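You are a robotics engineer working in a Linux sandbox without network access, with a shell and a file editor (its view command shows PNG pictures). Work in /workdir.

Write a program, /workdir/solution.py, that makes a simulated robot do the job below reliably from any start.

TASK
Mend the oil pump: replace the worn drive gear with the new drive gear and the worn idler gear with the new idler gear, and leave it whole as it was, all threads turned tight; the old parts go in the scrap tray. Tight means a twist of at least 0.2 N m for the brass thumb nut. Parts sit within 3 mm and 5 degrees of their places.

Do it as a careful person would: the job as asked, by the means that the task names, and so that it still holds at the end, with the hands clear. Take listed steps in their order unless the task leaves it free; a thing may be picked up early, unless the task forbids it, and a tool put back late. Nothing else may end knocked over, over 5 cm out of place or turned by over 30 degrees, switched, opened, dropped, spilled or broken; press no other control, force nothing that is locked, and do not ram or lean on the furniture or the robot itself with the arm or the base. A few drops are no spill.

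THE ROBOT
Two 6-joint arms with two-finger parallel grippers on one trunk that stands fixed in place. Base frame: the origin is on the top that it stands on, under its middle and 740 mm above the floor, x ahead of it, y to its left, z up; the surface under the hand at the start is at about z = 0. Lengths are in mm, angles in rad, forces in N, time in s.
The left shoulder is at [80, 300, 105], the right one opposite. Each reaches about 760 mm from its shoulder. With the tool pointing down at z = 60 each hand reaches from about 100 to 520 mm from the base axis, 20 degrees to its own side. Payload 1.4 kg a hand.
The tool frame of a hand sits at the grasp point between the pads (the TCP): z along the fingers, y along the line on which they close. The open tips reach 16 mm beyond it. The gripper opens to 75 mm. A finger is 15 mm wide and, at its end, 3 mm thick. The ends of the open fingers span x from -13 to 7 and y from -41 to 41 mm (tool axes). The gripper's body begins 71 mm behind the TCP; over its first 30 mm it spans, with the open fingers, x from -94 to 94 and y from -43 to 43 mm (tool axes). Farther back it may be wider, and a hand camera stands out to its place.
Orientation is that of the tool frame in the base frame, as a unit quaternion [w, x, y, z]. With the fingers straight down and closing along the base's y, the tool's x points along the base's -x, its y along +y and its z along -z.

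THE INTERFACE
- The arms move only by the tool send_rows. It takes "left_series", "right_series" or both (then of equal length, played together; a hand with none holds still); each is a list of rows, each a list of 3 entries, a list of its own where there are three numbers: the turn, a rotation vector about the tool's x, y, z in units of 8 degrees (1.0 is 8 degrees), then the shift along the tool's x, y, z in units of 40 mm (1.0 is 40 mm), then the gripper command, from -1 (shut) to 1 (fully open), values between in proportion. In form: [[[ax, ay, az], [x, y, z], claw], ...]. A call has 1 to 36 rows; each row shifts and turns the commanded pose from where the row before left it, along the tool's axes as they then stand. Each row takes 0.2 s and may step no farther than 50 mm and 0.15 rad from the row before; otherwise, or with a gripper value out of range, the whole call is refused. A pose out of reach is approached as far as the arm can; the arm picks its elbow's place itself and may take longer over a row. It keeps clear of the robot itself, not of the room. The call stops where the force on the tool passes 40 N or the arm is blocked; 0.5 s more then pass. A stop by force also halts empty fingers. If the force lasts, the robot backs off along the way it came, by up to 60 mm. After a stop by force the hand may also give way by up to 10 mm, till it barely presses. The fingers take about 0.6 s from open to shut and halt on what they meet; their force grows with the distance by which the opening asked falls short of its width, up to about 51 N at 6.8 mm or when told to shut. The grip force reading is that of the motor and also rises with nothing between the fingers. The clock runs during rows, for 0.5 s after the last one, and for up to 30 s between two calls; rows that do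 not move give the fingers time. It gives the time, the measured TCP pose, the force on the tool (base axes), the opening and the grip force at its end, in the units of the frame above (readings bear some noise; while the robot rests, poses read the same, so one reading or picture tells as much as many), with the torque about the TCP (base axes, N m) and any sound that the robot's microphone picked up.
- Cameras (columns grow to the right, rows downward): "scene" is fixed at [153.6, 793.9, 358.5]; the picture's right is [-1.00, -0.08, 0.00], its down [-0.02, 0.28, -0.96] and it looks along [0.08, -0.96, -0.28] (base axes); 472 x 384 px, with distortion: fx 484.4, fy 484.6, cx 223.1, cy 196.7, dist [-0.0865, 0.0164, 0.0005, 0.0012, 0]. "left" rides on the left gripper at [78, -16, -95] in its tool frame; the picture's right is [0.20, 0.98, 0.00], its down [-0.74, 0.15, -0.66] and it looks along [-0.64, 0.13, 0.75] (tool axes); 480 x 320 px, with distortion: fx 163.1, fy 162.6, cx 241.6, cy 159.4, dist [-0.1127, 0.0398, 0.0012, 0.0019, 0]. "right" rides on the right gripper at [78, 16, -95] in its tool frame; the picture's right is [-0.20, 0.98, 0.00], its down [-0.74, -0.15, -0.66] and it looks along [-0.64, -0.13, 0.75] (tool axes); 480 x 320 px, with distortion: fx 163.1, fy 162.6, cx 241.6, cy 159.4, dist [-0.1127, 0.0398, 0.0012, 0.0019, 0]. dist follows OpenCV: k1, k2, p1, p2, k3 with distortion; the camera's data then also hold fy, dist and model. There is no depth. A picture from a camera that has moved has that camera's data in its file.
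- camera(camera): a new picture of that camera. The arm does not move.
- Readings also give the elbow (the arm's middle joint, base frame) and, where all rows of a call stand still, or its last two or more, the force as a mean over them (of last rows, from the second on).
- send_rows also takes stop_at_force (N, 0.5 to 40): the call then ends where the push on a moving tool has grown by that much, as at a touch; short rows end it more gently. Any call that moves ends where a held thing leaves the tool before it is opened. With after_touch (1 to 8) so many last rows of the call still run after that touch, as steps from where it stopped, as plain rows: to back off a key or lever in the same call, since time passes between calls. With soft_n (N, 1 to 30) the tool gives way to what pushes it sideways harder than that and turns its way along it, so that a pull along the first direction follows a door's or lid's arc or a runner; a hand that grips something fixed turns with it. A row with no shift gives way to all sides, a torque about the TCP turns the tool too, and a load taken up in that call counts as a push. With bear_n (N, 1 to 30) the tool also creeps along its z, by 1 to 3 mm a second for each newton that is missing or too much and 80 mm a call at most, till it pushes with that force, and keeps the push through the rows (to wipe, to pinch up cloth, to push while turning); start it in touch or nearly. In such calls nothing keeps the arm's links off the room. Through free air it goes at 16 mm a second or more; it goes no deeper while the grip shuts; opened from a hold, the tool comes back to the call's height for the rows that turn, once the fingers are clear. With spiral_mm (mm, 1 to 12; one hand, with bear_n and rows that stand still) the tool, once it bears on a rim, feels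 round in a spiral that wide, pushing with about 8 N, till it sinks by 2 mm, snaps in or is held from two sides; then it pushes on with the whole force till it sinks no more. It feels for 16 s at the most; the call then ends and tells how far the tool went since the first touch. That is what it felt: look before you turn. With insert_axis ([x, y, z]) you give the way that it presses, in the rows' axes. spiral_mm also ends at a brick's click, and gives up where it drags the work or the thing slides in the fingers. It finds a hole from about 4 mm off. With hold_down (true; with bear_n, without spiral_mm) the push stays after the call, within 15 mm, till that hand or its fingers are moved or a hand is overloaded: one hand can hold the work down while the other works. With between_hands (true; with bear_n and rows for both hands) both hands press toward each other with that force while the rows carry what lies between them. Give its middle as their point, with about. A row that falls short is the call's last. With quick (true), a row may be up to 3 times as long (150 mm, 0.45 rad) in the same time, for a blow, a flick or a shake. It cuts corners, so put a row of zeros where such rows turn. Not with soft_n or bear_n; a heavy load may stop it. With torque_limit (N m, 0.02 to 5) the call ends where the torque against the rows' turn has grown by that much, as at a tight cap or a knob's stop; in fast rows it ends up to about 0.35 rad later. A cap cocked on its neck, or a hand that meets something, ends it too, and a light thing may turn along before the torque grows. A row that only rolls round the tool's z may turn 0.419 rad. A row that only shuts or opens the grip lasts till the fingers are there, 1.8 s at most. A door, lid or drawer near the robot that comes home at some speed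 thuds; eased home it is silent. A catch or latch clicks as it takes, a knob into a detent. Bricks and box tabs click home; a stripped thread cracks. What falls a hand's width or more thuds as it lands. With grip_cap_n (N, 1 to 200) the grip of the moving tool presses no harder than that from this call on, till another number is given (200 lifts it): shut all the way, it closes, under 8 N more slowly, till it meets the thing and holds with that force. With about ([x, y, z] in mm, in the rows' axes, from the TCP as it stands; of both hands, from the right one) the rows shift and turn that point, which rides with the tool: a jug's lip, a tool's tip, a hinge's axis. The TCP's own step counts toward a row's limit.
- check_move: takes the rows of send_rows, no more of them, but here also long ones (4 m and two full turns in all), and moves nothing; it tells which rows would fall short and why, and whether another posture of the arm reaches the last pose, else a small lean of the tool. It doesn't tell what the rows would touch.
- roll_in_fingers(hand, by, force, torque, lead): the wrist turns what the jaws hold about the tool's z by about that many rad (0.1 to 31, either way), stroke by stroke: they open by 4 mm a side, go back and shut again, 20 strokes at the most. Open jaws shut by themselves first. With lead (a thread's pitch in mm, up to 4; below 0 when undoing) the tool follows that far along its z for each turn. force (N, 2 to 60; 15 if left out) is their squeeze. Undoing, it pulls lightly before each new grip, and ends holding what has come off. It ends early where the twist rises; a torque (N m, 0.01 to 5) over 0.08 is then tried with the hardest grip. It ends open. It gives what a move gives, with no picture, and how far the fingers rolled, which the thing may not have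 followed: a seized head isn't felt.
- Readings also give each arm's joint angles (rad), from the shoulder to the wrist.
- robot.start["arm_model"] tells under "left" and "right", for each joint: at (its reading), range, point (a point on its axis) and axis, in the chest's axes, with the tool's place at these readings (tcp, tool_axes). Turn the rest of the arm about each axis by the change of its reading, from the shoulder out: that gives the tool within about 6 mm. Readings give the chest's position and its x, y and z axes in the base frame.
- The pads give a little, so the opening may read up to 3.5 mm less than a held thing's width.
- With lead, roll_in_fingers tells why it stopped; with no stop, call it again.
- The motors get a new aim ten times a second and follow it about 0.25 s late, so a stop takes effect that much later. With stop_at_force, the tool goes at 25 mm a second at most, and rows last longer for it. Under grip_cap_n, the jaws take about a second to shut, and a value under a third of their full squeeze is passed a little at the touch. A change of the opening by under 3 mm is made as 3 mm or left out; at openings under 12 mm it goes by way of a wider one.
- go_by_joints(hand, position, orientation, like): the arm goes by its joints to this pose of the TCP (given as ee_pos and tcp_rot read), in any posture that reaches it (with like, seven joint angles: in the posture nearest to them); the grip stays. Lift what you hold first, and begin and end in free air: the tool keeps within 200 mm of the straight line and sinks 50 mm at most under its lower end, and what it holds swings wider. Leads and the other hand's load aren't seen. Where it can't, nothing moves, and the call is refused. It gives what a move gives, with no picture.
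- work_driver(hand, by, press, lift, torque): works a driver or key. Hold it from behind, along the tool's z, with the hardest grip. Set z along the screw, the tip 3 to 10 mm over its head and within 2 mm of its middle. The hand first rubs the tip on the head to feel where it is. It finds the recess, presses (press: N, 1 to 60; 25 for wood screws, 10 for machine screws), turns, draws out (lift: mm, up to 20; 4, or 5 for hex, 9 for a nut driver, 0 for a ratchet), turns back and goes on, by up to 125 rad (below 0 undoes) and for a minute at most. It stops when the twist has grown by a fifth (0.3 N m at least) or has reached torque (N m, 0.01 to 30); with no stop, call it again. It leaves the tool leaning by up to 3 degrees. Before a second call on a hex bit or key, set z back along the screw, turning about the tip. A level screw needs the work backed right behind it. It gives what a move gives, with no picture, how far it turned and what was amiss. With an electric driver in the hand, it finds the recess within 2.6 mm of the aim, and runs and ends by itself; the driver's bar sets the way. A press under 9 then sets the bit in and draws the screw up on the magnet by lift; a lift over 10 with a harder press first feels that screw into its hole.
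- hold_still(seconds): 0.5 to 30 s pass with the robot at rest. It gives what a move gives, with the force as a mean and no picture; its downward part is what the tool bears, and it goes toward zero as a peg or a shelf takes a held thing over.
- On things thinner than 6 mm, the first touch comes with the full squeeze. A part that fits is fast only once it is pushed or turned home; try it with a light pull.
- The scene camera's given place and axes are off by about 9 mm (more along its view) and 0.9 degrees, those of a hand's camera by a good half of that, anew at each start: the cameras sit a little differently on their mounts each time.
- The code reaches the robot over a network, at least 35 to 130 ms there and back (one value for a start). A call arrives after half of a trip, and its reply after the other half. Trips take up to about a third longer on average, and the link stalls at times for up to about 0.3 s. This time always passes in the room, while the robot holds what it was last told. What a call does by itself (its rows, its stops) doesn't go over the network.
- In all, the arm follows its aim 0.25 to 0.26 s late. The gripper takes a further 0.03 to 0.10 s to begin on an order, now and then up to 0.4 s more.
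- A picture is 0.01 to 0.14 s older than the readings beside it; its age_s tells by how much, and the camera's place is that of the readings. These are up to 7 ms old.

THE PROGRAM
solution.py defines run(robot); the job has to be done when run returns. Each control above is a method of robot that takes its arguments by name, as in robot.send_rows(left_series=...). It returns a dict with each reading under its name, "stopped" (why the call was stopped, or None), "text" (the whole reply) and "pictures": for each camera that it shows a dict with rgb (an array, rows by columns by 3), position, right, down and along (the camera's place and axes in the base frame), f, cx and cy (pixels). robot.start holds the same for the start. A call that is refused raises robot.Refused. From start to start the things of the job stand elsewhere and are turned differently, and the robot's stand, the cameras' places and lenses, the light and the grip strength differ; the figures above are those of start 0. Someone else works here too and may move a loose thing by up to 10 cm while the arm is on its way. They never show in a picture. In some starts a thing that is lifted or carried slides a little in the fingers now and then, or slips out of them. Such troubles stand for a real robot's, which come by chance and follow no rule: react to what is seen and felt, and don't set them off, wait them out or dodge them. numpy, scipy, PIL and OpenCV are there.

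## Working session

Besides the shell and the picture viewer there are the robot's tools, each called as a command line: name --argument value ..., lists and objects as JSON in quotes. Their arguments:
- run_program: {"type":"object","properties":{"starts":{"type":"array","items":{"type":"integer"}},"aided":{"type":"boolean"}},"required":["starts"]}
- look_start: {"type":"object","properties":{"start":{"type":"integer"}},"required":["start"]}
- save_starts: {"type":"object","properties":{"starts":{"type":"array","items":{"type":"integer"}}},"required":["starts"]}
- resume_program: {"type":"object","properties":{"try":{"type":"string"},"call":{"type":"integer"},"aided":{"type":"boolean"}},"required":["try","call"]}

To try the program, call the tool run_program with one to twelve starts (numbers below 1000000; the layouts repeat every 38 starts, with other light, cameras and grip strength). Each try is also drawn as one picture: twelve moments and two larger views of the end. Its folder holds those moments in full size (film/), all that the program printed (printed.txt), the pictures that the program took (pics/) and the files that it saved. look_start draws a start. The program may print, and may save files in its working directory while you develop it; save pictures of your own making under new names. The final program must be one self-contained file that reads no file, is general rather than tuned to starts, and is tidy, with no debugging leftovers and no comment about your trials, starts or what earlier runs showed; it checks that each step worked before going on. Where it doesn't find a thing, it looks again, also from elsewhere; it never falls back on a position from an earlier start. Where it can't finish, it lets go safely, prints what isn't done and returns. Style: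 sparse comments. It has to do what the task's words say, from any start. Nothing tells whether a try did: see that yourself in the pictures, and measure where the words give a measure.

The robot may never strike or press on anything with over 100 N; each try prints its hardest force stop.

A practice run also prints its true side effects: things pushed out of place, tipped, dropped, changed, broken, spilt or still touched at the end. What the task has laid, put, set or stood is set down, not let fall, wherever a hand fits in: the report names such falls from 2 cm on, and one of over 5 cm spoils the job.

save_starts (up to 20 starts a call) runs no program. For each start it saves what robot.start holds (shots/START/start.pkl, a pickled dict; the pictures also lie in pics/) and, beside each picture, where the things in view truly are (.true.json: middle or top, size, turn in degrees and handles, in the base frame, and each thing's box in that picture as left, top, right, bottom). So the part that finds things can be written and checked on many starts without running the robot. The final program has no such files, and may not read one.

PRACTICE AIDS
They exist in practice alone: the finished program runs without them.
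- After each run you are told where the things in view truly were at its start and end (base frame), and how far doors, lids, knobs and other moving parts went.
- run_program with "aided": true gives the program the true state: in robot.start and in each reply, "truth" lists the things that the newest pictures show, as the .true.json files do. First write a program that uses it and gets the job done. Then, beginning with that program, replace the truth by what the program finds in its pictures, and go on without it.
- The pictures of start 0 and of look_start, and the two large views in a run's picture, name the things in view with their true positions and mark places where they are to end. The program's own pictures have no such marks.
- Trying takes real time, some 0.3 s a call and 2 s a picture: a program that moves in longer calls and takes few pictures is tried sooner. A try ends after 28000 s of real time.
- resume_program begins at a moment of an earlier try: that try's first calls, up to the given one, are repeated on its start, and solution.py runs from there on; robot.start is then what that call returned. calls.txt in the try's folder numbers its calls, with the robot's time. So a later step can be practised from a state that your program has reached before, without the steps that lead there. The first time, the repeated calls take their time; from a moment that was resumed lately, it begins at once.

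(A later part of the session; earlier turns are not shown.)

```bash
cd /workdir && cat src/h_handling.py
```

```text
# ---------------------------------------------------------------- finding, taking and putting

Grasp = namedtuple("Grasp", "cost arm turn lean")
LEANS = (0.0, 0.2, 0.4)
RIGHTING = (0.7, -0.7, 0.85, -0.85)


class Handling(Workplace):
    """Finds loose things, takes them up and sets them down."""

    LIKE = 0.2

    def sight_pump(self, arm, *but):
        """Corrects the arm's readings by a look at the pump."""
        shot = arm.look()
        fitted = [thing for thing in self.things if thing.anchor is self.survey and not thing.lost
                  and thing.kind not in GEARS and thing not in but]
        parts = PUMP + [shape for thing in fitted for shape in placed(thing.parts, thing.local)]
        self.survey.sight(shot, parts, self.shapes("pump", *fitted))
        return shot

    def sight(self, arm, thing, doubt):
        """Corrects a thing's pose by a look at it."""
        if thing.anchor is self.survey:
            return self.sight_pump(arm)
        shot = arm.look()
        view = view_of(shot, thing.parts, self.shapes(thing))
        pose = fit_resting(thing.pose, view, doubt).pose
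        if likeness(pose, view) < self.LIKE:
            thing.lost = True
            raise Trouble(f"the {thing.name} is not where it was")
        thing.set(pose, thing.anchor)
        return shot

    def sight_held(self, arm, shot):
        """Corrects a held thing's pose in the fingers."""
        thing = self.held_by(arm)
        self.must(arm, True)
        view, axes = view_of(shot, thing.parts, self.shapes(thing)), np.kron(np.eye(2), shot.tool[:3, :3])
        fit = fit_edges(thing.pose, [view], axes @ spread_of([1.2, 0.5, 0.8], [0.5, 1.2, 1.5]) @ axes.T, (3, 2, 1.5, 1.5))
        best = likeness(fit.pose, view), fit.pose
        if best[0] < 0.55:
            for tip in (0, -0.15, 0.15):
                guess = slide(nudged(thing.pose, axes @ [0, 0, 0, 0, tip, 0]), view, 8)
                pose = fit_edges(guess, [view], axes @ spread_of([2, 0.7, 3], [1, 5, 3]) @ axes.T).pose
                best = max(best, (likeness(pose, view) - 0.08, pose), key=lambda pair: pair[0])
        if best[0] > self.LIKE:
            thing.set(best[1], arm)

    def must(self, arm, done):
        thing = self.held_by(arm)
        if thing and arm.width < thing.width - 6:
            thing.set(thing.pose)
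            thing.lost, arm.load = True, 0.0
            raise Trouble(f"the {thing.name} slipped out")
        super().must(arm, done)

    def find(self, *wanted):
        """Looks for lost things: round where the first was last seen, if anywhere, then all over the bench."""
        last = wanted[0].pose[:3, 3] if wanted[0].pose[:3, 3].any() else None
        for aside in (None, 0.0, 0.4, -0.4):
            if aside is not None:
                self.search([thing for thing in wanted if thing.lost], self.look_round(aside), last)
            elif last is not None:
                self.search(wanted, self.look_at(last, 3, 135), last)
            if not any(thing.lost for thing in wanted):
                return
        raise Trouble("cannot find the " + " or the ".join(thing.name for thing in wanted if thing.lost))

    def search(self, wanted, shots, last=None):
        """Takes a close look at each place where the shots show something like a wanted thing."""
        kind = wanted[0].kind
        if kind == "tray":
            return self.search_tray(wanted[0], shots)
        if kind == "nut":
            share = in_all(shots, 12, yellow)
        else:
            share = in_all(shots, 20, texture) * (1 - in_all(shots, 20, colour))
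        radius = {"nut": 12, "cover": 40}.get(kind, 14)
        share = share * ~self.known()
        score = (blobs(share, radius) - 0.7 * blobs(share, 2.8 * radius)) * (3 if kind == "cover" else 1)
        score *= (np.min([arm.reach(BENCH) for arm in self.arms], 0) < 540) & (BENCH[..., 0] > -45)
        if last is not None:
            score /= 1 + (norm((BENCH - last)[..., :2], axis=2) / 250) ** 2
        for cell in peaks(score, 6, 35):
            missing = [thing for thing in wanted if thing.lost]
            if missing and score[cell] > 0.15 and not self.known()[cell]:
                self.identify(missing, BENCH[cell], self.look_at(BENCH[cell], 2))

    def search_tray(self, tray, shots):
        for pose in slabs(shots, 15, red, 150, 130)[:1]:
            tray.set(pose)
            for shot in self.look_at(pose[:3, 3], 1, 135):
                view = view_of(shot, tray.parts, self.shapes(tray))
                fits = [fit_resting(pose @ upright([0, 0, 0], turn), view, 10) for turn in (0, np.pi / 2)]
                tray.set(max(fits, key=lambda fit: fit.support).pose)

    def identify(self, wanted, place, shots):
        best = 0.27, None, None
        for tilt in wanted[0].tilts if shots else ():
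            for thing in wanted:
                best = max(best, (*recognise(thing, place, shots, self.shapes(), tilt), thing), key=lambda row: row[0])
            if best[0] > 0.45:
                break
        if best[2]:
            best[2].set(best[1])

    def opening(self, thing):
        if thing.anchor is self.survey:
            return min(thing.width + (14 if thing.kind == "nut" else 17 if thing.kind in GEARS else 25), OPEN)
        return thing.opening

    def grasps(self, thing, pose, arms, leans):
        """The ways to take a thing at a pose, best first."""
        shapes, found = self.shapes(thing), []
        for arm, lean, turn in itertools.product(arms, leans, thing.turns(pose)):
            tool = thing.grasp(turn, lean, pose)
            cost = self.cost(arm, [shifted(tool, z * UP) for z in (3, 22)], self.opening(thing), shapes)
            found += [Grasp(cost + abs(lean), arm, turn, lean)] if cost < np.inf else []
        return sorted(found, key=lambda grasp: grasp.cost)

    def choose(self, thing, leans, after):
        """The grasp that suits best, with after(arm, the thing's pose in the tool) as the cost of what follows."""
        best, tried = Grasp(np.inf, None, 0, 0), set()
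        for grasp in self.grasps(thing, thing.pose, self.arms, leans):
            sort = grasp.arm, grasp.lean, grasp.turn * (len(thing.turns(thing.pose)) == 2)
            if sort not in tried and grasp.cost < best.cost - 0.5:
                tried.add(sort)
                cost = grasp.cost + after(grasp.arm, inv(thing.grasp(grasp.turn, grasp.lean)) @ thing.pose)
                best = min(best, grasp._replace(cost=cost), key=lambda each: each.cost)
        return best if best.arm else None

    def close_on(self, thing, grasp):
        """Brings the open fingers round a thing, looking on the way, and shuts them."""
        arm, inside = grasp.arm, thing.anchor is self.survey

        def tool(rise):
            return shifted(thing.grasp(grasp.turn, grasp.lean), rise * UP)

        self.travel(arm, tool(45))
        arm.grip(self.opening(thing))
        self.sight(arm, thing, 8)
        if self.cost(arm, [tool(5)], self.opening(thing), self.shapes(thing)) == np.inf:
            raise Trouble(f"the {thing.name} needs another grasp")
        arm.relax()
        self.must(arm, arm.move(tool(24), 8))
        self.sight(arm, thing, 4)
        for _ in range(3):
            arm.settle(tool(0), 1.5 if inside else 1.2, PINCH)
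            self.sight(arm, thing, 2)
            if (np.abs(apply(inv(arm.pose) @ tool(0), PINCH) - PINCH) < (2.0, 3.0, 2.5)).all():
                break
        else:
            raise Trouble(f"cannot bring the fingers round the {thing.name}")
        self.must(arm, arm.grip(0.0))
        if abs(arm.width - thing.width + 0.5) > 3.5:
            thing.lost = not inside
            raise Trouble(f"the fingers did not close on the {thing.name}")

    def lift(self, arm, thing, height):
        held = inv(arm.pose) @ thing.pose
        held[1, 3] -= apply(held, thing.hold * UP)[1]
        thing.set(arm.pose @ held, arm)
        arm.load = thing.weight
        self.must(arm, arm.move(shifted(arm.pose, height * UP), 5))
        self.sight_held(arm, arm.look())

    def fetch(self, thing, after, leans=LEANS):
        """Takes a thing up with a grasp that suits what follows. If there is none, rights it or hands it over."""
        for _ in range(4):
            if thing.lost:
                self.find(thing)
            grasp = None if thing.tilted else self.choose(thing, leans, after)
            if grasp:
                height = DECK + 8 - thing.pose[2, 3] if thing.kind in GEARS and thing.anchor is self.survey else 36
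                self.close_on(thing, grasp)
                self.lift(grasp.arm, thing, height)
                return grasp.arm
            self.improve(thing, after, leans)
        raise Trouble(f"cannot get the {thing.name} ready")

    def improve(self, thing, after, leans):
        """Moves a thing to where it is better to take: upright, or else turned, or to the other arm."""
        standing = upright(thing.pose[:3, 3])
        takers = [arm for arm in self.arms
                  if any(after(arm, inv(thing.grasp(0, lean, standing)) @ standing) < np.inf for lean in leans)]
        plans = [(LEANS, np.eye(3), takers, leans)]
        if thing.tilted:
            plans = [(RIGHTING, np.eye(3), takers, leans), (RIGHTING, np.eye(3), self.arms, leans),
                     ((0.0, 0.3, -0.3, 0.6, -0.6), thing.pose[:3, :3], takers, RIGHTING)]
        for first, axes, arms, second in plans:
            def then(pose):
                return min([np.inf] + [grasp.cost for grasp in self.grasps(thing, pose, arms, second[:2])])

            def placing(arm, held):
                return self.placing(thing, arm, held, axes, [arm] + [each for each in arms if arm not in arms], then)

            grasp = self.choose(thing, first, lambda arm, held: placing(arm, held)[0])
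            if grasp:
                self.close_on(thing, grasp)
                self.lift(grasp.arm, thing, 42)
                return self.put(grasp.arm, placing(grasp.arm, thing.local)[1])
        raise Trouble(f"cannot reach the {thing.name}")

    def placing(self, thing, arm, held, axes, arms, then=lambda pose: 0.0):
        """The cost and the pose of the best way to set a held thing down on the bench."""
        (spots, space), shapes = self.spots(thing, arms), self.shapes(thing)
        facing = (frame(axes=axes) @ inv(held))[:3, 1]
        best = np.inf, None
        for rank, spot in enumerate(spots):
            options = []
            for turn in np.arange(-1.8, 1.9, 0.45):
                yaw = arm.bearing(spot) + turn + np.pi / 2 - np.arctan2(facing[1], facing[0])
                pose = thing.resting(spot, spin(yaw) @ axes)
                cells = ((apply(pose, thing.cloud) - BENCH[0, 0])[:, :2] / CELL).round().astype(int)
                free = space[tuple(cells.clip(0, np.array(space.shape) - 1).T)].min()
                tools = [shifted(pose @ inv(held), z * UP) for z in (0, 30)]
                if free > 6:
                    options.append((self.cost(arm, tools, thing.opening, shapes) + 20 / free + 0.2 * rank, pose))
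            for cost, pose in sorted(options, key=lambda pair: pair[0])[:4]:
                if cost < best[0] - 1:
                    best = min(best, (cost + then(pose), pose), key=lambda pair: pair[0])
            if best[0] < np.inf and rank >= 2:
                break
        return best

    def park(self, arm):
        thing = self.held_by(arm)
        axes = thing.pose[:3, :3] if thing.tilted and thing.kind in GEARS else np.eye(3)
        self.put(arm, self.placing(thing, arm, thing.local, axes, [arm])[1])

    def put(self, arm, pose, anchor=None):
        """Sets the held thing down at a pose, feeling for what it is to stand on."""
        thing = self.held_by(arm)
        if pose is None:
            raise Trouble(f"no place to set the {thing.name} down")

        def tool(rise):
            return shifted(pose @ inv(thing.local), rise * UP)

        self.travel(arm, tool(36))
        self.sight_held(arm, arm.look())
        self.must(arm, arm.move(tool(10), 8))
        for depth in (8, 14, 20, 26):
            self.must(arm, arm.press([tool(-depth)], 3))
            if thing.pose[2, 3] - pose[2, 3] + depth > 5:
                break
        self.let_go(arm, anchor, 40)
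        if anchor is None:
            self.sight(arm, thing, 4)

    def let_go(self, arm, anchor, rise):
        thing, arm.load = self.held_by(arm), 0.0
        arm.relax()
        thing.set(thing.pose, anchor)
        arm.grip(self.opening(thing))
        self.must(arm, arm.move(shifted(arm.pose, rise * UP), 6))
```

```bash
cd /workdir && cat src/a_geometry.py src/d_arm.py
```

```text
"""Mends the oil pump: nuts and cover off, worn gears to the scrap tray, new gears in, cover and nuts on.

The arms are soft and their readings coarse, so every precise step is steered by fitting the edges
of the parts' shapes to the hand cameras' pictures. Lengths are in mm, angles in rad.
"""
import itertools
from collections import namedtuple
from functools import cached_property, lru_cache

import cv2
import numpy as np
from scipy.spatial.transform import Rotation

inv = np.linalg.inv
norm = np.linalg.norm
rad = np.radians
UP = np.array([0.0, 0.0, 1.0])


class Trouble(Exception):
    """A step could not be done."""


# ---------------------------------------------------------------- poses

def rot(vector):
    return cv2.Rodrigues(np.asarray(vector, float))[0]


def rotvec(m):
    axis = np.array([m[2, 1] - m[1, 2], m[0, 2] - m[2, 0], m[1, 0] - m[0, 1]])
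    size, cosine = norm(axis), m[0, 0] + m[1, 1] + m[2, 2] - 1
    if cosine < -1.9:
        return Rotation.from_matrix(m).as_rotvec()
    return axis * np.arctan2(size, cosine) / max(size, 1e-12)


def frame(place=(0, 0, 0), axes=None):
    pose = np.eye(4)
    pose[:3, 3] = place
    if axes is not None:
        pose[:3, :3] = axes
    return pose


def spin(angle):
    return rot([0, 0, angle])


def upright(place, yaw=0.0):
    return frame(place, spin(yaw))


def yaw_of(pose):
    return np.arctan2(pose[1, 0] - pose[0, 1], pose[0, 0] + pose[1, 1])


def wrap(angle, period=2 * np.pi):
    return (angle + period / 2) % period - period / 2


def apply(pose, points):
    return np.asarray(points, float) @ pose[:3, :3].T + pose[:3, 3]


def shifted(pose, by):
    return frame(by) @ pose


def nudged(pose, step):
    """The pose shifted by step[:3] and turned about its own origin by step[3:], both in outer axes."""
    return frame(pose[:3, 3] + step[:3], rot(step[3:]) @ pose[:3, :3])


def gap(start, end):
    """The step that nudges start onto end."""
    return np.r_[end[:3, 3] - start[:3, 3], rotvec(end[:3, :3] @ start[:3, :3].T)]


def unit(vectors):
    return vectors / np.maximum(norm(vectors, axis=-1, keepdims=True), 1e-9)


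def cross_matrix(v):
    return np.array([[0, -v[2], v[1]], [v[2], 0, -v[0]], [-v[1], v[0], 0]])



def beads(start, end, first, last):
    """Balls (centre, radius) along a line, their radius going from first to last."""
    count = int(norm(np.subtract(end, start)) / (0.35 * (first + last))) + 2
    return np.linspace([*start, first], [*end, last], count)


def carried(pose, balls):
    return np.c_[apply(pose, balls[:, :3]), balls[:, 3]]


def grid(*axes):
    return np.stack(np.meshgrid(*axes, indexing="ij"), -1).astype(float)


# ---------------------------------------------------------------- arms

SIDES = ("left", "right")
JOINTS = [0, 1, 3, 4, 5, 6]
DOWN = np.diag([-1.0, 1.0, -1.0])
OPEN = 75.0


def pointing(place, heading, lean=0.0):
    """A tool pose with the fingers down, the camera looking toward heading, the fingers leaning that way."""
    return frame(place, spin(heading) @ rot([0, -lean, 0]) @ DOWN)


class Chain:
    """An arm's joints."""

    def __init__(self, model, chest):
        self.rest, self.limits = np.array(model["at"])[JOINTS], np.array(model["range"])[JOINTS].T
        self.points, self.axes = np.array(model["point"])[JOINTS] + chest, unit(np.array(model["axis"])[JOINTS])
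        u, _, v = np.linalg.svd(np.array(model["tool_axes"]).T)
        self.tool = frame(np.add(model["tcp"], chest), u @ v)
        self.foot = self.points[0] * [1, 1, 0]

    def links(self, q):
        """The tool's pose, and a point on and the direction of each joint's axis."""
        turned, moved, points, axes = np.eye(3), np.zeros(3), np.empty((6, 3)), np.empty((6, 3))
        for i, angle in enumerate(q - self.rest):
            points[i], axes[i] = turned @ self.points[i] + moved, turned @ self.axes[i]
            turned = turned @ rot(self.axes[i] * angle)
            moved = points[i] - turned @ self.points[i]
        return frame(moved, turned) @ self.tool, points, axes

    def pose(self, q):
        return self.links(q)[0]

    def jacobian(self, q):
        pose, points, axes = self.links(q)
        return pose, np.vstack([np.cross(axes, pose[:3, 3] - points).T, axes.T])

    def seed(self, goal):
        wrist = apply(goal, apply(inv(self.tool), self.points[5])) - self.foot
        tool = self.points[5] - self.foot
        q = np.array([self.rest[0], 0.3, 1.4, 1.3, np.pi / 2, 0.0])
        q[0] += self.axes[0, 2] * wrap(np.arctan2(wrist[1], wrist[0]) - np.arctan2(tool[1], tool[0]))
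        pose, _, axes = self.links(q)
        q[5] = axes[5, 2] * wrap(np.arctan2(*goal[1::-1, 1]) - np.arctan2(*pose[1::-1, 1]))
        return q

    def solve(self, goal, q=None, spare=0.005):
        """Joint angles for a pose. At the joints' limits the place is kept and the tool leans."""
        low, high = self.limits[0] + spare, self.limits[1] - spare
        q = (self.seed(goal) if q is None else q).clip(low, high)
        weights = np.array([1, 1, 1, 20, 20, 20.0])
        for _ in range(40):
            pose, jacobian = self.jacobian(q)
            error, jacobian, free = gap(pose, goal) * weights, jacobian * weights[:, None], np.ones(6, bool)
            for _ in range(3):
                part = jacobian * free
                step = np.linalg.solve(part.T @ part + 0.5 * np.eye(6), part.T @ error)
                stuck = ((q <= low) & (step < 0)) | ((q >= high) & (step > 0))
                if not stuck.any():
                    break
                free &= ~stuck
            size = np.abs(step).max()
            q = (q + step * min(1, 0.3 / max(size, 1e-9))).clip(low, high)
            if size < 1e-4:
                break
        return q


class Shot(Picture):
    """A hand camera's picture. Its pose follows what is known of the arm."""

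    def taken(self, arm):
        self.arm, self.q, self.width = arm, arm.q, arm.width
        return self.refresh()

    def refresh(self):
        self.tool = self.arm.pose_at(self.q)
        self.pose = self.tool @ self.arm.mount
        self.hand = [(Finger, self.tool @ at) for at in Finger.poses(self.width)]
        return self


class Arm:
    """Moves one arm by true poses: it allows for the readings' errors and leads the joints over their friction."""

    DRAG = np.array([9, 4, 19, 27, 23, 21]) * 1e-3
    DRAG_BY_REACH = np.array([0, 7e-5, 0, 0, 0, 0])
    STIFFNESS = 85e3

    def __init__(self, robot, side):
        self.robot, self.side = robot, side
        self.chain = Chain(robot.start["arm_model"][side], np.array(robot.start["chest position"]))
        self.errors = np.zeros(6)
        self.tool_error = np.eye(4)
        self.trim, self.load = np.zeros((2, 6)), 0.0
        self.opening = OPEN
        self.q = self.chain.rest
        self.note(robot.start)
        self.aim, self.goal = self.chain.pose(self.q), self.q
        self.given_mount = inv(self.aim) @ Picture(robot.start["pictures"][side]).pose
        self.mount = self.given_mount

    def note(self, reply):
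        self.reply = reply
        w, x, y, z = reply[self.side + "_tcp_rot"]
        read = frame(reply[self.side + "_ee_pos"], Rotation.from_quat([x, y, z, w]).as_matrix())
        angles = np.array(reply[self.side + "_joint angles"])[JOINTS]
        self.q = (self.chain.solve(read, angles, -0.1) + angles) / 2
        self.width, self.force = reply[self.side + "_width"], np.array(reply[self.side + "_force"])
        return reply

    def pose_at(self, q):
        return self.chain.pose(q + self.errors) @ self.tool_error

    @property
    def pose(self):
        return self.pose_at(self.q)

    def solve(self, goal, q=None, spare=0.03):
        """Joint readings for a true pose."""
        q = self.chain.solve(goal @ inv(self.tool_error), None if q is None else q + self.errors, -0.1)
        for _ in range(2):
            read = self.chain.pose(q - self.errors)
            read[:3, 3] += goal[:3, 3] - self.pose_at(q - self.errors)[:3, 3]
            q = self.chain.solve(read, q - self.errors, spare) + self.errors
        return q - self.errors

    def reach(self, points):
        return norm((points - self.chain.foot)[..., :2], axis=-1)

    def bearing(self, point):
        return np.arctan2(*(point - self.chain.foot)[1::-1])

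    def sweep(self, start, end, step):
        """Joint readings along a straight line of the joints."""
        distance = norm(gap(self.chain.pose(start), self.chain.pose(end))[:3])
        count = int(max(1.1 * distance / step, np.abs(end - start).max() / min(0.13, step / 120))) + 1
        return list(np.linspace(start, end, count + 1)[1:])

    def line(self, start, end, step):
        """Joint readings along a straight line of the tool."""
        a, b = self.chain.pose(start)[:3, 3], self.chain.pose(end)[:3, 3]
        count = max(1, int(np.ceil(max(norm(b - a) / step, np.abs(end - start).max() / min(0.13, step / 80)))))
        path = []
        for share in np.arange(1, count) / count:
            q = start + share * (end - start)
            path.append(self.chain.solve(frame(a + share * (b - a), self.chain.pose(q)[:3, :3]), q, 0.02))
        return path + [end]

    def send(self, steps, **options):
        """Plays aims (poses) and openings (numbers). False if the robot stopped the call."""
        rows, longest = [], 3 if options.get("quick") else 1
        for aim in steps:
            if np.isscalar(aim):
                self.opening, aim = aim, self.aim
            step = gap(self.aim, aim)
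            count = int(max(norm(step[:3]) / 49, norm(step[3:]) / 0.147) / longest) + 1
            for _ in range(count):
                shift, turn = step.reshape(2, 3) @ self.aim[:3, :3] / count
                rows.append([(turn / rad(8)).round(6).tolist(), (shift / 40).round(6).tolist(),
                             2 * self.opening / OPEN - 1])
                self.aim = nudged(self.aim, step / count)
        for first in range(0, len(rows), 36):
            self.note(self.robot.send_rows(**{self.side + "_series": rows[first:first + 36]}, **options))
            if self.reply["stopped"] or "out of reach" in self.reply["text"]:
                reply, self.aim = self.reply, self.chain.pose(self.q)
                self.relax()
                self.reply = reply
                return False
        return True

    def aim_for(self, q, way=np.zeros(6)):
        """The aim that brings joints moving that way to rest at q."""
        lever = self.chain.jacobian(q)[1][2]
        lead = way * (self.DRAG + self.DRAG_BY_REACH * np.abs(lever)) + lever * self.load / self.STIFFNESS
        lead += np.select([way < 0, way > 0], self.trim, self.trim.mean(0))
        return self.chain.pose((q + lead).clip(self.chain.limits[0] + 0.004, self.chain.limits[1] - 0.004))

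    def follow(self, path, learn=False, ease=True, **options):
        """Plays joint readings and openings, then eases the aim to where no joint creeps."""
        begin, at, way, steps = self.q, self.q, np.zeros(6), []
        for q in path:
            if np.isscalar(q):
                steps.append(q)
                continue
            moving = np.abs(q - at) > 0.0012
            way, at, self.goal = np.where(moving, np.sign(q - at), way), np.where(moving, q, at), q
            steps.append(self.aim_for(at, way))
        if ease:
            steps += [steps[-1], self.aim_for(self.goal)]
        done = self.send(steps, **options)
        if done and learn:
            far = np.abs(self.q - begin) > 0.02
            self.trim += 0.15 * (self.goal - self.q).clip(-0.006, 0.006) * np.array([way < 0, way > 0]) * far
        return done

    def through(self, poses, step, start=None):
        """Joint readings along straight lines through true poses."""
        path = [self.q if start is None else start]
        for pose in poses:
            near = norm(gap(self.pose_at(path[-1]), pose)[3:]) < 0.8
            path += self.line(path[-1], self.solve(pose, path[-1] if near else None), step)
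        return path[1:]

    def move(self, goal, step=40.0, **options):
        return self.follow(self.through([goal], step), learn=True, **options)

    def press(self, poses, step=2.0, **options):
        """Moves through poses that may lie beyond what the tool touches."""
        return self.follow(self.through(poses, step), ease=False, **options)

    def settle(self, goal, within, point=(0, 0, 0), rise=6.0):
        """Comes down to a pose until a point of the tool is close. Returns the shift that the goal needed."""
        shift = np.zeros(3)
        for attempt in range(5):
            if attempt:
                shift -= 0.7 * miss.clip(-4, 4)
                self.move(shifted(goal, shift + rise * UP), 8)
            self.move(shifted(goal, shift), 5)
            miss = apply(self.pose, point) - apply(goal, point)
            if norm(miss * [1, 1, 0.5]) < within:
                break
        return shift

    def relax(self):
        """Sets the aim anew to where the arm is."""
        for aim in (self.aim_for(self.q), self.chain.pose(self.q)):
            x, y, z, w = Rotation.from_matrix(aim[:3, :3]).as_quat()
            try:
                self.note(self.robot.go_by_joints(hand=self.side, position=aim[:3, 3].tolist(), orientation=[w, x, y, z],
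                                                  like=list(self.reply[self.side + "_joint angles"])))
            except self.robot.Refused:
                continue
            self.aim = aim
            return

    def grip(self, opening, **options):
        return self.send([opening], **options)

    def look(self):
        shot = Shot(self.robot.camera(camera=self.side)["pictures"][self.side])
        self.q = self.chain.solve(shot.pose @ inv(self.given_mount), self.q, -0.1)
        return shot.taken(self)

    def links(self, q, count=6):
        """Balls (centre, radius) round the arm from its foot up to a joint."""
        joints = self.chain.links(q + self.errors)[1][:count]
        return np.vstack([beads(a, b, 45, 45) for a, b in zip([self.chain.foot, *joints], joints)])

    def find_mount(self, openings=(OPEN, 45.0, 20.0)):
        """Finds where the camera truly sits from the fingers in its picture."""
        pictures = []
        for opening in openings:
            self.grip(opening)
            pictures.append((self.look(), self.width))
            pictures[-1][0].pose = self.given_mount
        steps = np.arange(-18, 18.1, 1.5)
        shifts, score = np.array(list(itertools.product(steps, repeat=3))), 0
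        for picture, width in pictures:
            edges = Finger.outline(width, picture.eye)[::4]
            normals, pixels = edges.in_picture(picture)[1], picture.project(edges.points + shifts[:, None])
            light = np.ascontiguousarray(picture.maps[..., 0])
            rise = picture.read(pixels + 2 * normals, light) - picture.read(pixels - 2 * normals, light)
            score += rise.clip(-0.2, 0.4).mean(1)
        views = [(p, lambda pose, p=p, w=w: Finger.outline(w, apply(inv(pose), p.eye))) for p, w in pictures]
        fit = fit_edges(frame(shifts[score.argmax()]), views, spread_of(6, 0.5))
        self.mount = inv(fit.pose) @ self.given_mount
        return fit.support


class Survey:
    """A Kalman filter for the pump's place and both arms' reading errors, fed by fits of the pump.

    Each arm has lasting joint errors, a tool error, and joint errors that hold only near one posture.
    """

    LOCAL = np.array([2.5, 2, 2, 2.5, 2.5, 2.5]) * 1e-3

    def __init__(self, arms, pump, doubt=25.0):
        self.arms = arms
        self.first = {arm: 3 + 18 * i for i, arm in enumerate(arms)}
        self.postures = {arm: arm.q for arm in arms}
        self.state = np.r_[pump[:2, 3], yaw_of(pump), np.zeros(36)]
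        one = np.r_[np.full(6, 0.025), 1.0, 1.0, 1.5, 0.005, 0.01, 0.005, self.LOCAL]
        self.spread = np.diag(np.r_[doubt, doubt, doubt / 200, one, one] ** 2)

    @property
    def pose(self):
        return upright([*self.state[:2], 0], self.state[2])

    def publish(self):
        for arm, i in self.first.items():
            arm.errors = self.state[i:i + 6] + self.state[i + 12:i + 18]
            arm.tool_error = nudged(np.eye(4), self.state[i + 6:i + 12])

    def age(self, arm, q):
        keep = np.exp(-0.02 - norm(q - self.postures[arm]) / 0.7)
        self.postures[arm] = q
        local = np.arange(12, 18) + self.first[arm]
        self.state[local] *= keep
        self.spread[local] *= keep
        self.spread[:, local] *= keep
        self.spread[local, local] += (1 - keep ** 2) * self.LOCAL ** 2
        self.publish()

    def slopes(self, shot):
        """How the pump's apparent pose changes with the state."""
        pose, jacobian = shot.arm.chain.jacobian(shot.q + shot.arm.errors)
        carry = -np.eye(6)
        carry[:3, 3:] = cross_matrix(self.pose[:3, 3] - pose[:3, 3])
        slopes, i = np.zeros((6, len(self.state))), self.first[shot.arm]
        slopes[:, i:i + 18] = carry @ np.c_[jacobian, np.kron(np.eye(2), pose[:3, :3]), jacobian]
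        slopes[[0, 1, 5], [0, 1, 2]] = 1
        return slopes

    def sight(self, shot, parts, others=(), least=0.5):
        """Fits the pump in a shot and learns from it. Returns the share of its edges that were found."""
        self.age(shot.arm, shot.q)
        slopes = self.slopes(shot.refresh())
        expected = slopes @ self.spread @ slopes.T
        doubt, view = np.sqrt(expected.diagonal()[:3].max()), view_of(shot, parts, others)
        guess, reaches = self.pose, (5, 4, 3, 2, 1.5, 1.5)
        if doubt > 2.5:
            guess, reaches = slide(guess, view, min(3 * doubt, 45)), (8, 7, 6) + reaches
        fit = fit_edges(guess, [view], 4 * expected + spread_of(2, 0.5), reaches)
        if fit.count < 80:
            return 0.0
        if fit.support > least:
            gain = self.spread @ slopes.T @ inv(expected + inv(fit.information + inv(spread_of(50, 20))))
            self.state += gain @ gap(self.pose, fit.pose)
            self.spread -= gain @ slopes @ self.spread
            self.spread = (self.spread + self.spread.T) / 2
            self.publish()
            shot.refresh()
        return fit.support
```

```bash
cd /workdir && cat src/e_parts.py src/f_search.py src/g_shop.py
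```

```text
# ---------------------------------------------------------------- the pump's parts

STUDS = (62.0, -62.0)
BORES = {"drive": 16.0, "idler": -16.0}
LENGTHS = {"drive": 68.0, "idler": 49.0}
GEAR_SEAT, DECK, NUT_SEAT, STUD_TOP = 35.0, 69.0, 87.2, 97.0
STUB, GEAR_FACE, TOOTH, PITCH = 10.0, 33.7, np.pi / 5, 1.25
BODY = hull(*(disc(27, 0, y) for y in BORES.values()), *(disc(12, 0, y) for y in STUDS))
BOLTS = [(x, y) for x in (-38.55, 38.55) for y in (-83.35, 83.35)]


def pocket_rim(y):
    edges = rim(disc(19.15, 0, y), DECK, DARK_IN, 1.5)
    return edges[edges.points[:, 1] / y > 0.03]


def gear_shape(length):
    flank = np.array([[12.05, 2.5], [15.5, 2.0], [18.8, 0.75]])
    tooth = np.vstack([flank * [1, -1], flank[::-1]])
    teeth = np.vstack([tooth @ spin(k * TOOTH)[:2, :2].T for k in range(10)])
    shaft = Shape([(disc(5.5), GEAR_FACE, length - 0.7, ANY)], spacing=1.2)
    return [(Shape([(teeth, STUB, GEAR_FACE, ANY), (disc(5.5), 0, STUB, ANY)], spacing=1.2), np.eye(4)),
            (shaft, np.eye(4))]


JIG = Shape([(box(-49.5, 49.5, -94.05, 94.05), 1.3, 7.9, YELLOW_IN), (BODY, 8, 44, None),
             (box(-50, 0, -10, 10), 20, 44, None), (box(0, 80, -6, 6), 15, 44, None), (disc(24, 75), 10, 16, None)]
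            + [(disc(5.5, *at), 8, 13, None) for at in BOLTS],
            [rim(box(-47.6, -37.05, -35.3, 35.3), 8.1, YELLOW_OUT)]
            + [rim(disc(7.47, *at), 9.15, YELLOW_OUT, 1.5) for at in BOLTS], spacing=2.5)
HOUSING = Shape([(BODY, 40, DECK, None)] + [(disc(4, 0, y), DECK, STUD_TOP, None) for y in STUDS],
                [rim(BODY, DECK)] + [pocket_rim(y) for y in BORES.values()],
                [(disc(19.2, 0, y), GEAR_SEAT + STUB) for y in BORES.values()])
PUMP = [(JIG, np.eye(4)), (HOUSING, np.eye(4))]
COVER = [(Shape([(BODY, 0, 10.2, ANY)] + [(disc(12.4, 0, y), 10.2, 18.2, ANY) for y in BORES.values()]
                + [(disc(10.5, 0, y), 10.2, 18.2, ANY) for y in STUDS],
                [rim(disc(7.1, 0, BORES["idler"]), 18.5, YELLOW_IN, 1), rim(disc(6.1, 0, BORES["drive"]), 18.2, ANY, 1)]
                + [rim(disc(4.45, 0, y), 18.2, ANY, 1) for y in STUDS], spacing=2.0), np.eye(4))]
NUT = [(Shape([(disc(13.55), 6.45, 16, YELLOW_IN), (disc(8), 0, 6.45, None)], [rim(disc(4.0), 16, DARK_IN, 1)],
              spacing=1.2), np.eye(4))]
GEARS = {kind: gear_shape(length) for kind, length in LENGTHS.items()}


def placed(parts, pose):
    return [(shape, pose @ inner) for shape, inner in parts]


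CLOSED = PUMP + placed(COVER, frame([0, 0, DECK])) + [placed(NUT, frame([0, y, NUT_SEAT]))[0] for y in STUDS]
TRAY = [(Shape([(box(-75, 75, -65, 65), 0, 30, RED_IN)], holes=[(box(-70, 70, -60, 60), 4)], spacing=3.0), np.eye(4))]
LEAFLET = [(Shape([(np.array([[0, 0], [205, 0], [150, 270], [137, 270.0]]), -220, 220, None)]),
            frame(axes=rot([np.pi / 2, 0, 0])))]
POLE = [(Shape([(disc(54, -2), 0, 45, None), (disc(42, -2), 45, 80, None), (disc(30, -15), 80, 130, None),
                (disc(25, -40), 130, 250, None)]), np.eye(4))]
PINCH = np.array([-1.0, 0.0, 7.0])

# hold: height over the foot that the pads' point PINCH is put at; tilts: how it can rest on the bench
Kind = namedtuple("Kind", "parts hold width opening weight tilts")
KINDS = {"nut": Kind(NUT, 13.0, 27.0, 52.0, 0.6, (0,)), "cover": Kind(COVER, 11.5, 54.0, OPEN, 2.0, (0,)),
         "drive": Kind(GEARS["drive"], 46.0, 11.0, 52.0, 1.7, (0, 90, 37)),
         "idler": Kind(GEARS["idler"], 45.5, 11.0, 52.0, 1.6, (0, 90, 37)),
         "tray": Kind(TRAY, None, None, None, None, (0,))}


class Thing:
    """A loose thing. Its pose is that of its foot and rides on an anchor (pump, tray or arm), if it has one."""

    def __init__(self, name, kind, seat=None):
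        self.name, self.kind, self.seat = name, kind, seat
        self.parts, self.hold, self.width, self.opening, self.weight, self.tilts = KINDS[kind]
        self.cloud = np.vstack([shape.cloud for shape, _ in self.parts])
        self.anchor, self.local, self.lost = None, np.eye(4), True

    @property
    def pose(self):
        return self.local if self.anchor is None else self.anchor.pose @ self.local

    @property
    def shapes(self):
        return placed(self.parts, self.pose)

    @property
    def tilted(self):
        return self.pose[2, 2] < 0.95

    @property
    def middle(self):
        return np.array([0, 0, 22.0 if self.kind in GEARS else 10.0])

    def set(self, pose, anchor=None):
        self.anchor, self.lost = anchor, False
        self.local = pose if anchor is None else inv(anchor.pose) @ pose

    def resting(self, place, axes, level=0.0):
        """The pose with these axes in which the middle is over a place and the lowest point on a level."""
        return frame([*(place[:2] - axes[:2] @ self.middle), level - (self.cloud @ axes[2]).min()], axes)

    def turns(self, pose):
        return np.arange(16) * np.pi / 8 if pose[2, 2] > 0.95 and self.kind != "cover" else (0.0, np.pi)

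    def grasp(self, turn, lean, pose=None):
        """A tool pose that takes the thing. Its heading is turn, from the long axis or from the way to the foot."""
        pose = self.pose if pose is None else pose
        if self.kind == "cover":
            turn += np.arctan2(*pose[1::-1, 1])
        elif pose[2, 2] < 0.95:
            turn += np.arctan2(*-pose[1::-1, 2])
        return pointing(apply(pose, self.hold * UP), turn, lean) @ frame(-PINCH)


# ---------------------------------------------------------------- finding things on the bench

CELL = 4.0
BENCH = grid(np.arange(-80, 620, CELL), np.arange(-600, 601, CELL), [0])[:, :, 0]


def from_above(shots, z, measure):
    """A measure of each shot over the bench's cells at a height; NaN where the shot doesn't show the cell."""
    layers = []
    for shot in shots:
        pixels = shot.project(BENCH + z * UP)
        shown = shot.shows(pixels, 5) & (shot.read(pixels, shot.free) > 0.9) & (norm(BENCH - shot.eye, axis=2) < 560)
        layers.append(np.where(shown, shot.read(pixels, measure(shot).astype(np.float32)), np.nan))
    return np.array(layers)


def peaks(score, count, apart):
    """The highest cells, some distance apart."""
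    score, found = score.copy(), []
    for _ in range(count):
        cell = np.unravel_index(score.argmax(), score.shape)
        found.append(cell)
        score[norm(BENCH - BENCH[cell], axis=2) < apart] = score.min()
    return found


def matches(share, pattern, yaws):
    """Poses at which a pattern (a function of x and y in its own frame) fits a map of the bench, best first."""
    steps, scores = np.arange(-280, 281, CELL), []
    for yaw in yaws:
        kernel = pattern(*np.moveaxis(grid(steps, steps) @ spin(yaw)[:2, :2], 2, 0))
        scores.append(cv2.filter2D(share, -1, kernel / (kernel > 0).sum(), borderType=cv2.BORDER_CONSTANT))
    best, turn = np.max(scores, 0), np.argmax(scores, 0)
    return [upright(BENCH[cell], yaws[turn[cell]]) for cell in peaks(best, 3, 60) if best[cell] > 0.08]


def slabs(shots, z, colour, length, width):
    """Likely poses of a coloured rectangle."""

    def pattern(x, y):
        outside = np.maximum(np.abs(x) - length / 2, np.abs(y) - width / 2)
        return (outside < 0) - 0.7 * (np.abs(outside - 16) < 12)

    layers = from_above(shots, z, colour)
    return matches(np.nansum(layers, 0) / (np.isfinite(layers).sum(0) + 1), pattern, rad(np.arange(-90, 90, 6)))


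def tint(shot, channel, least):
    """Where a shot is that much more yellow (1) or red (2) than its middling colour."""
    values = shot.maps[..., channel]
    return ((values - np.median(values) - least) / 0.15 + 0.5).clip(0, 1)


def yellow(shot):
    return tint(shot, 1, 0.5) * (1 - tint(shot, 2, 0.75))


def red(shot):
    return tint(shot, 2, 0.8)


def texture(shot):
    light = shot.maps[..., 0]
    detail = np.abs(cv2.GaussianBlur(light, (0, 0), 0.8) - cv2.GaussianBlur(light, (0, 0), 2.0))
    detail = cv2.GaussianBlur(detail, (0, 0), 3.0)
    return ((detail - np.percentile(detail, 20)) / 0.04).clip(0, 1)


def colour(shot):
    tints = cv2.GaussianBlur(shot.maps[..., 1:], (0, 0), 1.0)
    return (norm(tints - np.median(tints, (0, 1)), axis=2) / 0.4 - 0.3).clip(0, 1)


def in_all(shots, z, measure):
    """The least that any shot shows of a measure at each cell, so that what only hides the cell drops out."""
    return np.fmin.reduce(from_above(shots, z, measure))


def footprint(shapes, margin=0.0):
    """The bench's cells under shapes."""
    mask = np.zeros(BENCH.shape[:2], np.uint8)
    for shape, pose in shapes:
        for side, *ends in shape.solids:
            cells = (apply(pose, np.vstack([side.points + z * UP for z in ends])) - BENCH[0, 0])[:, 1::-1] / CELL
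            cv2.fillConvexPoly(mask, hull(cells).round().astype(np.int32), 1)
    return room_round(mask > 0) <= margin


def room_round(taken):
    return CELL * cv2.distanceTransform((~taken).astype(np.uint8), cv2.DIST_L2, 5)


def blobs(share, radius):
    steps = np.arange(-30, 31) * CELL
    kernel = norm(grid(steps, steps), axis=2) <= radius
    return cv2.filter2D(np.nan_to_num(share), -1, kernel / kernel.sum())


def find_leaflet(shots):
    """The pose of the middle of the leaflet's front foot, x pointing behind it."""

    def pattern(x, y):
        outside = np.maximum(-x, np.abs(y) - 212)
        return ((outside < 0) - 2.0 * (outside > 0) * (outside < 36)) * (x < 90)

    share = np.nan_to_num(3 * in_all(shots, 0, texture)).clip(0, 1) * (BENCH[..., 0] > 130)
    return matches(share, pattern, rad(np.arange(-45, 46, 3)))[:1]


def survey_pump(arms, shots):
    """Finds the pump in the shots and learns the arms' errors from it."""

    def attempt(pose):
        survey = Survey(arms, pose)
        survey.publish()
        size = [len(view_of(shot.refresh(), CLOSED)[1](pose)) / norm(shot.eye - pose[:3, 3]) for shot in shots]
        return survey, sum(max(survey.sight(shots[i], CLOSED) - 0.45, 0) for i in np.argsort(size)[::-1])

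    for pose in slabs(shots, 8, yellow, 99, 188):
        tries = [attempt(pose @ upright([0, 0, 0], turn)) for turn in (0, np.pi)]
        survey, score = max(tries, key=lambda pair: pair[1])
        if score > 0.4:
            survey.publish()
            for shot in shots:
                shot.refresh()
            return survey
    return None


def guesses(thing, place, tilt):
    """Poses in which a thing may rest at a place."""
    if tilt == 0 and thing.kind == "nut":
        yaws = [0.0]
    elif tilt == 0 and thing.kind in GEARS:
        yaws = np.arange(4) * TOOTH / 4
    else:
        yaws = rad(np.arange(0, 360, 10))
    return [thing.resting(place, spin(yaw) @ rot([0, rad(tilt), 0]) @ spin(TOOTH / 2 if tilt else 0)) for yaw in yaws]


def fit_resting(pose, view, doubt):
    """Fits a thing that rests on something level, its place known to about doubt."""
    spread = spread_of([doubt, doubt, min(doubt, 3)], [0.5, 0.5, min(1.5 * doubt, 5)])
    if doubt > 3:
        pose = slide(pose, view, 2.5 * doubt)
    return fit_edges(pose, [view], spread, (3, 2.5, 2, 1.5, 1.5))


def recognise(thing, place, shots, others, tilt):
    """The pose near a place that best explains the shots as this thing, and how well it does."""
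    views = [view_of(shot, thing.parts, others) for shot in shots]
    tries = []
    for guess in guesses(thing, place, tilt):
        poses = [slide(guess, view, 25) for view in views]
        tries.append((sum(map(likeness, poses, views)), poses))
    results = []
    for _, poses in sorted(tries, key=lambda pair: -pair[0])[:3]:
        poses = [fit_resting(pose, view, 3).pose for pose, view in zip(poses, views)]
        apart = norm(apply(poses[0], thing.middle)[:2] - apply(poses[-1], thing.middle)[:2])
        results.append((np.mean(list(map(likeness, poses, views))) - 0.01 * max(apart - 10, 0), poses[-1]))
    return max(results, key=lambda pair: pair[0])


# ---------------------------------------------------------------- the workplace, and moving about in it

VANTAGES = [(200, 300, -60), (210, 300, 0), (220, 250, 55), (230, 170, 100), (190, 110, 150), (260, 90, 25)]


class Workplace:
    """Knows where things are, and takes the hands from place to place without touching them."""

    def __init__(self, robot):
        self.robot = robot
        self.arms = [Arm(robot, side) for side in SIDES]
        self.survey, self.fixtures, self.plain = None, list(POLE), None
        self.things, self.active = [], None

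    def held_by(self, arm):
        return next((thing for thing in self.things if thing.anchor is arm), None)

    def shapes(self, *but):
        """Everything that is known, as (shape, pose)."""
        loose = [shape for thing in self.things if thing not in but and not thing.lost for shape in thing.shapes]
        return self.fixtures + loose + (placed(PUMP, self.survey.pose) if self.survey and "pump" not in but else [])

    def other(self, arm):
        return self.arms[1 - self.arms.index(arm)]

    def room(self, arm, q, balls, shapes):
        """The least distance from balls that ride on the tool to shapes, the bench and the arms."""
        balls = carried(arm.pose_at(q), balls)
        least = (balls[:, 2] - balls[:, 3]).min()
        for shape, pose in shapes:
            local = apply(inv(pose), balls[:, :3])
            near = norm(np.maximum(shape.low - local, local - shape.high).clip(0), axis=1) - balls[:, 3] < 40
            if near.any():
                least = min(least, (shape.distance(local[near]) - balls[near, 3]).min())
        links = np.vstack([arm.links(q, 3), self.other(arm).links(self.home(self.other(arm)))])
        apart = norm(balls[:, None, :3] - links[:, :3], axis=2) - balls[:, 3:] - links[:, 3]
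        return min(least, apart[balls[:, 3] < 40].min(), 40.0)

    def cost(self, arm, poses, opening, shapes):
        """How awkward tool poses are for an arm; endless where it can't take them or would touch something."""
        costs, q = [], None
        for pose in poses:
            q = arm.solve(pose, q)
            miss = gap(arm.pose_at(q), pose)
            if norm(miss[:3]) > 1.5 or norm(miss[3:]) > 0.015:
                return np.inf
            room = self.room(arm, q, hand_balls(opening), shapes)
            if room < 1:
                return np.inf
            spare = np.abs(q - arm.chain.limits).min()
            costs.append(12 / (room + 3) + 0.04 / spare + 0.1 * q[5] ** 2 + (arm.reach(pose[:3, 3]) / 400) ** 2)
        return np.mean(costs)

    @lru_cache
    def home(self, arm):
        outward = np.sign(arm.chain.foot[1]) * rad(45)
        return arm.solve(pointing(arm.chain.foot + spin(outward) @ [180, 0, 170], outward))

    def use(self, arm):
        """Sends the other arm out of this one's way."""
        if self.active is not None and self.active is not arm:
            self.cross(self.active, self.home(self.active))
        self.active = arm

    def travel(self, arm, goal):
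        self.use(arm)
        self.cross(arm, arm.solve(goal))

    def cross(self, arm, end):
        """Goes up, across and down to joint readings, high enough to clear things that may have been moved."""
        held = self.held_by(arm)
        balls, shapes = hand_balls(round(arm.width)), self.shapes(held)
        if held:
            balls = np.vstack([balls, np.c_[apply(held.local, held.cloud), np.zeros(len(held.cloud))]])

        def shunted(q, floor, reach):
            pose = arm.pose_at(q)
            out = (pose[:3, 3] - arm.chain.foot) * [1, 1, 0]
            by = UP * max(floor - carried(pose, balls)[:, 2].min(), 0) - unit(out) * max(norm(out) - reach, 0)
            return arm.solve(shifted(pose, by), q)

        def route(floor, reach):
            corners = [shunted(arm.q, floor, np.inf), shunted(arm.q, floor, reach),
                       shunted(end, floor, reach), shunted(end, floor, np.inf)]
            path = [q for a, b in zip(corners, corners[1:]) for q in arm.sweep(a, b, 15)]
            return min(self.room(arm, q, balls, shapes) for q in path), corners

        step = gap(arm.pose, arm.pose_at(end))
        floors = ([0] if norm(step[:2]) < 30 and norm(step[3:]) < 0.3 else []) + [85, 105, 125, 145]
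        best = -np.inf, None
        for reach, floor in itertools.product((np.inf, 320, 240), floors):
            best = max(best, route(floor, reach), key=lambda pair: pair[0])
            if best[0] > 15:
                break
        room, corners = best
        if room < 2:
            raise Trouble("no free way for the " + arm.side + " hand")
        path = arm.line(arm.q, corners[0], 25) + corners[:1]
        path += [q for a, b in zip(corners, corners[1:]) if np.abs(a - b).max() > 0.002 for q in arm.sweep(a, b, 40)]
        self.must(arm, arm.follow(path + corners[-1:] + arm.line(corners[-1], end, 25), learn=True))

    def must(self, arm, done):
        if not done:
            raise Trouble(f"the {arm.side} arm was stopped: {arm.reply['stopped'] or 'out of reach'}")

    def shoot(self, arm):
        """A shot that also knows where the robot hides the bench."""
        shot = arm.look()
        balls = [carried(each.pose, hand_balls(round(each.width))) for each in self.arms]
        shot.free = shot.uncovered(np.vstack(balls + [each.links(each.q) for each in self.arms]))
        return shot

    def look_round(self, aside=0.0):
        """Shots of the whole bench by both hands."""
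        shots = []
        for arm in self.arms:
            self.use(arm)
            side = np.sign(arm.chain.foot[1])
            arm.grip(OPEN)
            for x, y, heading in VANTAGES:
                goal = pointing([x, side * y, 160], -side * (rad(heading) - aside), -0.1)
                self.travel(arm, goal)
                shots.append(self.shoot(arm))
        return shots

    def look_at(self, point, count, height=110):
        """Shots of a point on the bench from several sides."""
        options, shapes = [], self.shapes()
        for arm, (back, z, lean), turn in itertools.product(
                self.arms, [(10, 0, 0), (30, 25, 0), (50, 0, 0.25), (110, 15, 0.2), (170, 25, 0.2)],
                np.arange(-1.6, 1.7, 0.4)):
            heading = arm.bearing(point) + turn
            pose = pointing(point * [1, 1, 0] + spin(heading) @ [-back, 0, height + z], heading, lean)
            cost = self.cost(arm, [pose, shifted(pose, -12 * UP)], OPEN, shapes)
            if cost < np.inf:
                eye, round_it = (pose @ arm.mount)[:3, 3], point * [1, 1, 0] + np.c_[disc(16)[::6], np.full(8, 22)]
                covered = np.any([hidden(round_it, eye, *shape) for shape in placed(PUMP, self.survey.pose)], 0)
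                options.append([cost + norm(eye - point) / 60 + 4 * covered.mean() + 0.3 * (arm is not self.active),
                                arm, heading, pose])
        shots = []
        while options and len(shots) < count:
            _, arm, heading, pose = options.pop(np.argmin([option[0] for option in options]))
            self.travel(arm, pose)
            arm.grip(OPEN)
            shots.append(self.shoot(arm))
            for option in options:
                option[0] += 3 * max(1 - abs(wrap(option[2] - heading)), 0) + 2 * (option[1] is not arm)
        return shots

    def known(self, *but):
        """The bench's cells under the robot and known things."""
        bases = (np.abs(BENCH[..., 0] - 60) < 50) & (np.abs(np.abs(BENCH[..., 1]) - 300) < 115)
        return bases | footprint(self.shapes(*but), 5)

    def spots(self, thing, arms):
        """Free places on the bench for a thing that suit these arms, best first."""
        space = room_round(~self.plain | self.known(thing))
        radius = 50 if thing.kind == "cover" else 18
        reach = np.array([arm.reach(BENCH) for arm in arms])
        score = (space - radius).clip(None, 55) - 0.03 * norm(BENCH - self.survey.pose[:3, 3], axis=2)
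        score -= 0.4 * (np.abs(reach - 260) - 50).clip(0).sum(0) + 1000 * (space < min(radius + 12, 40))
        return [BENCH[cell] for cell in peaks(score, 8, 30) if score[cell] > -500], space
```

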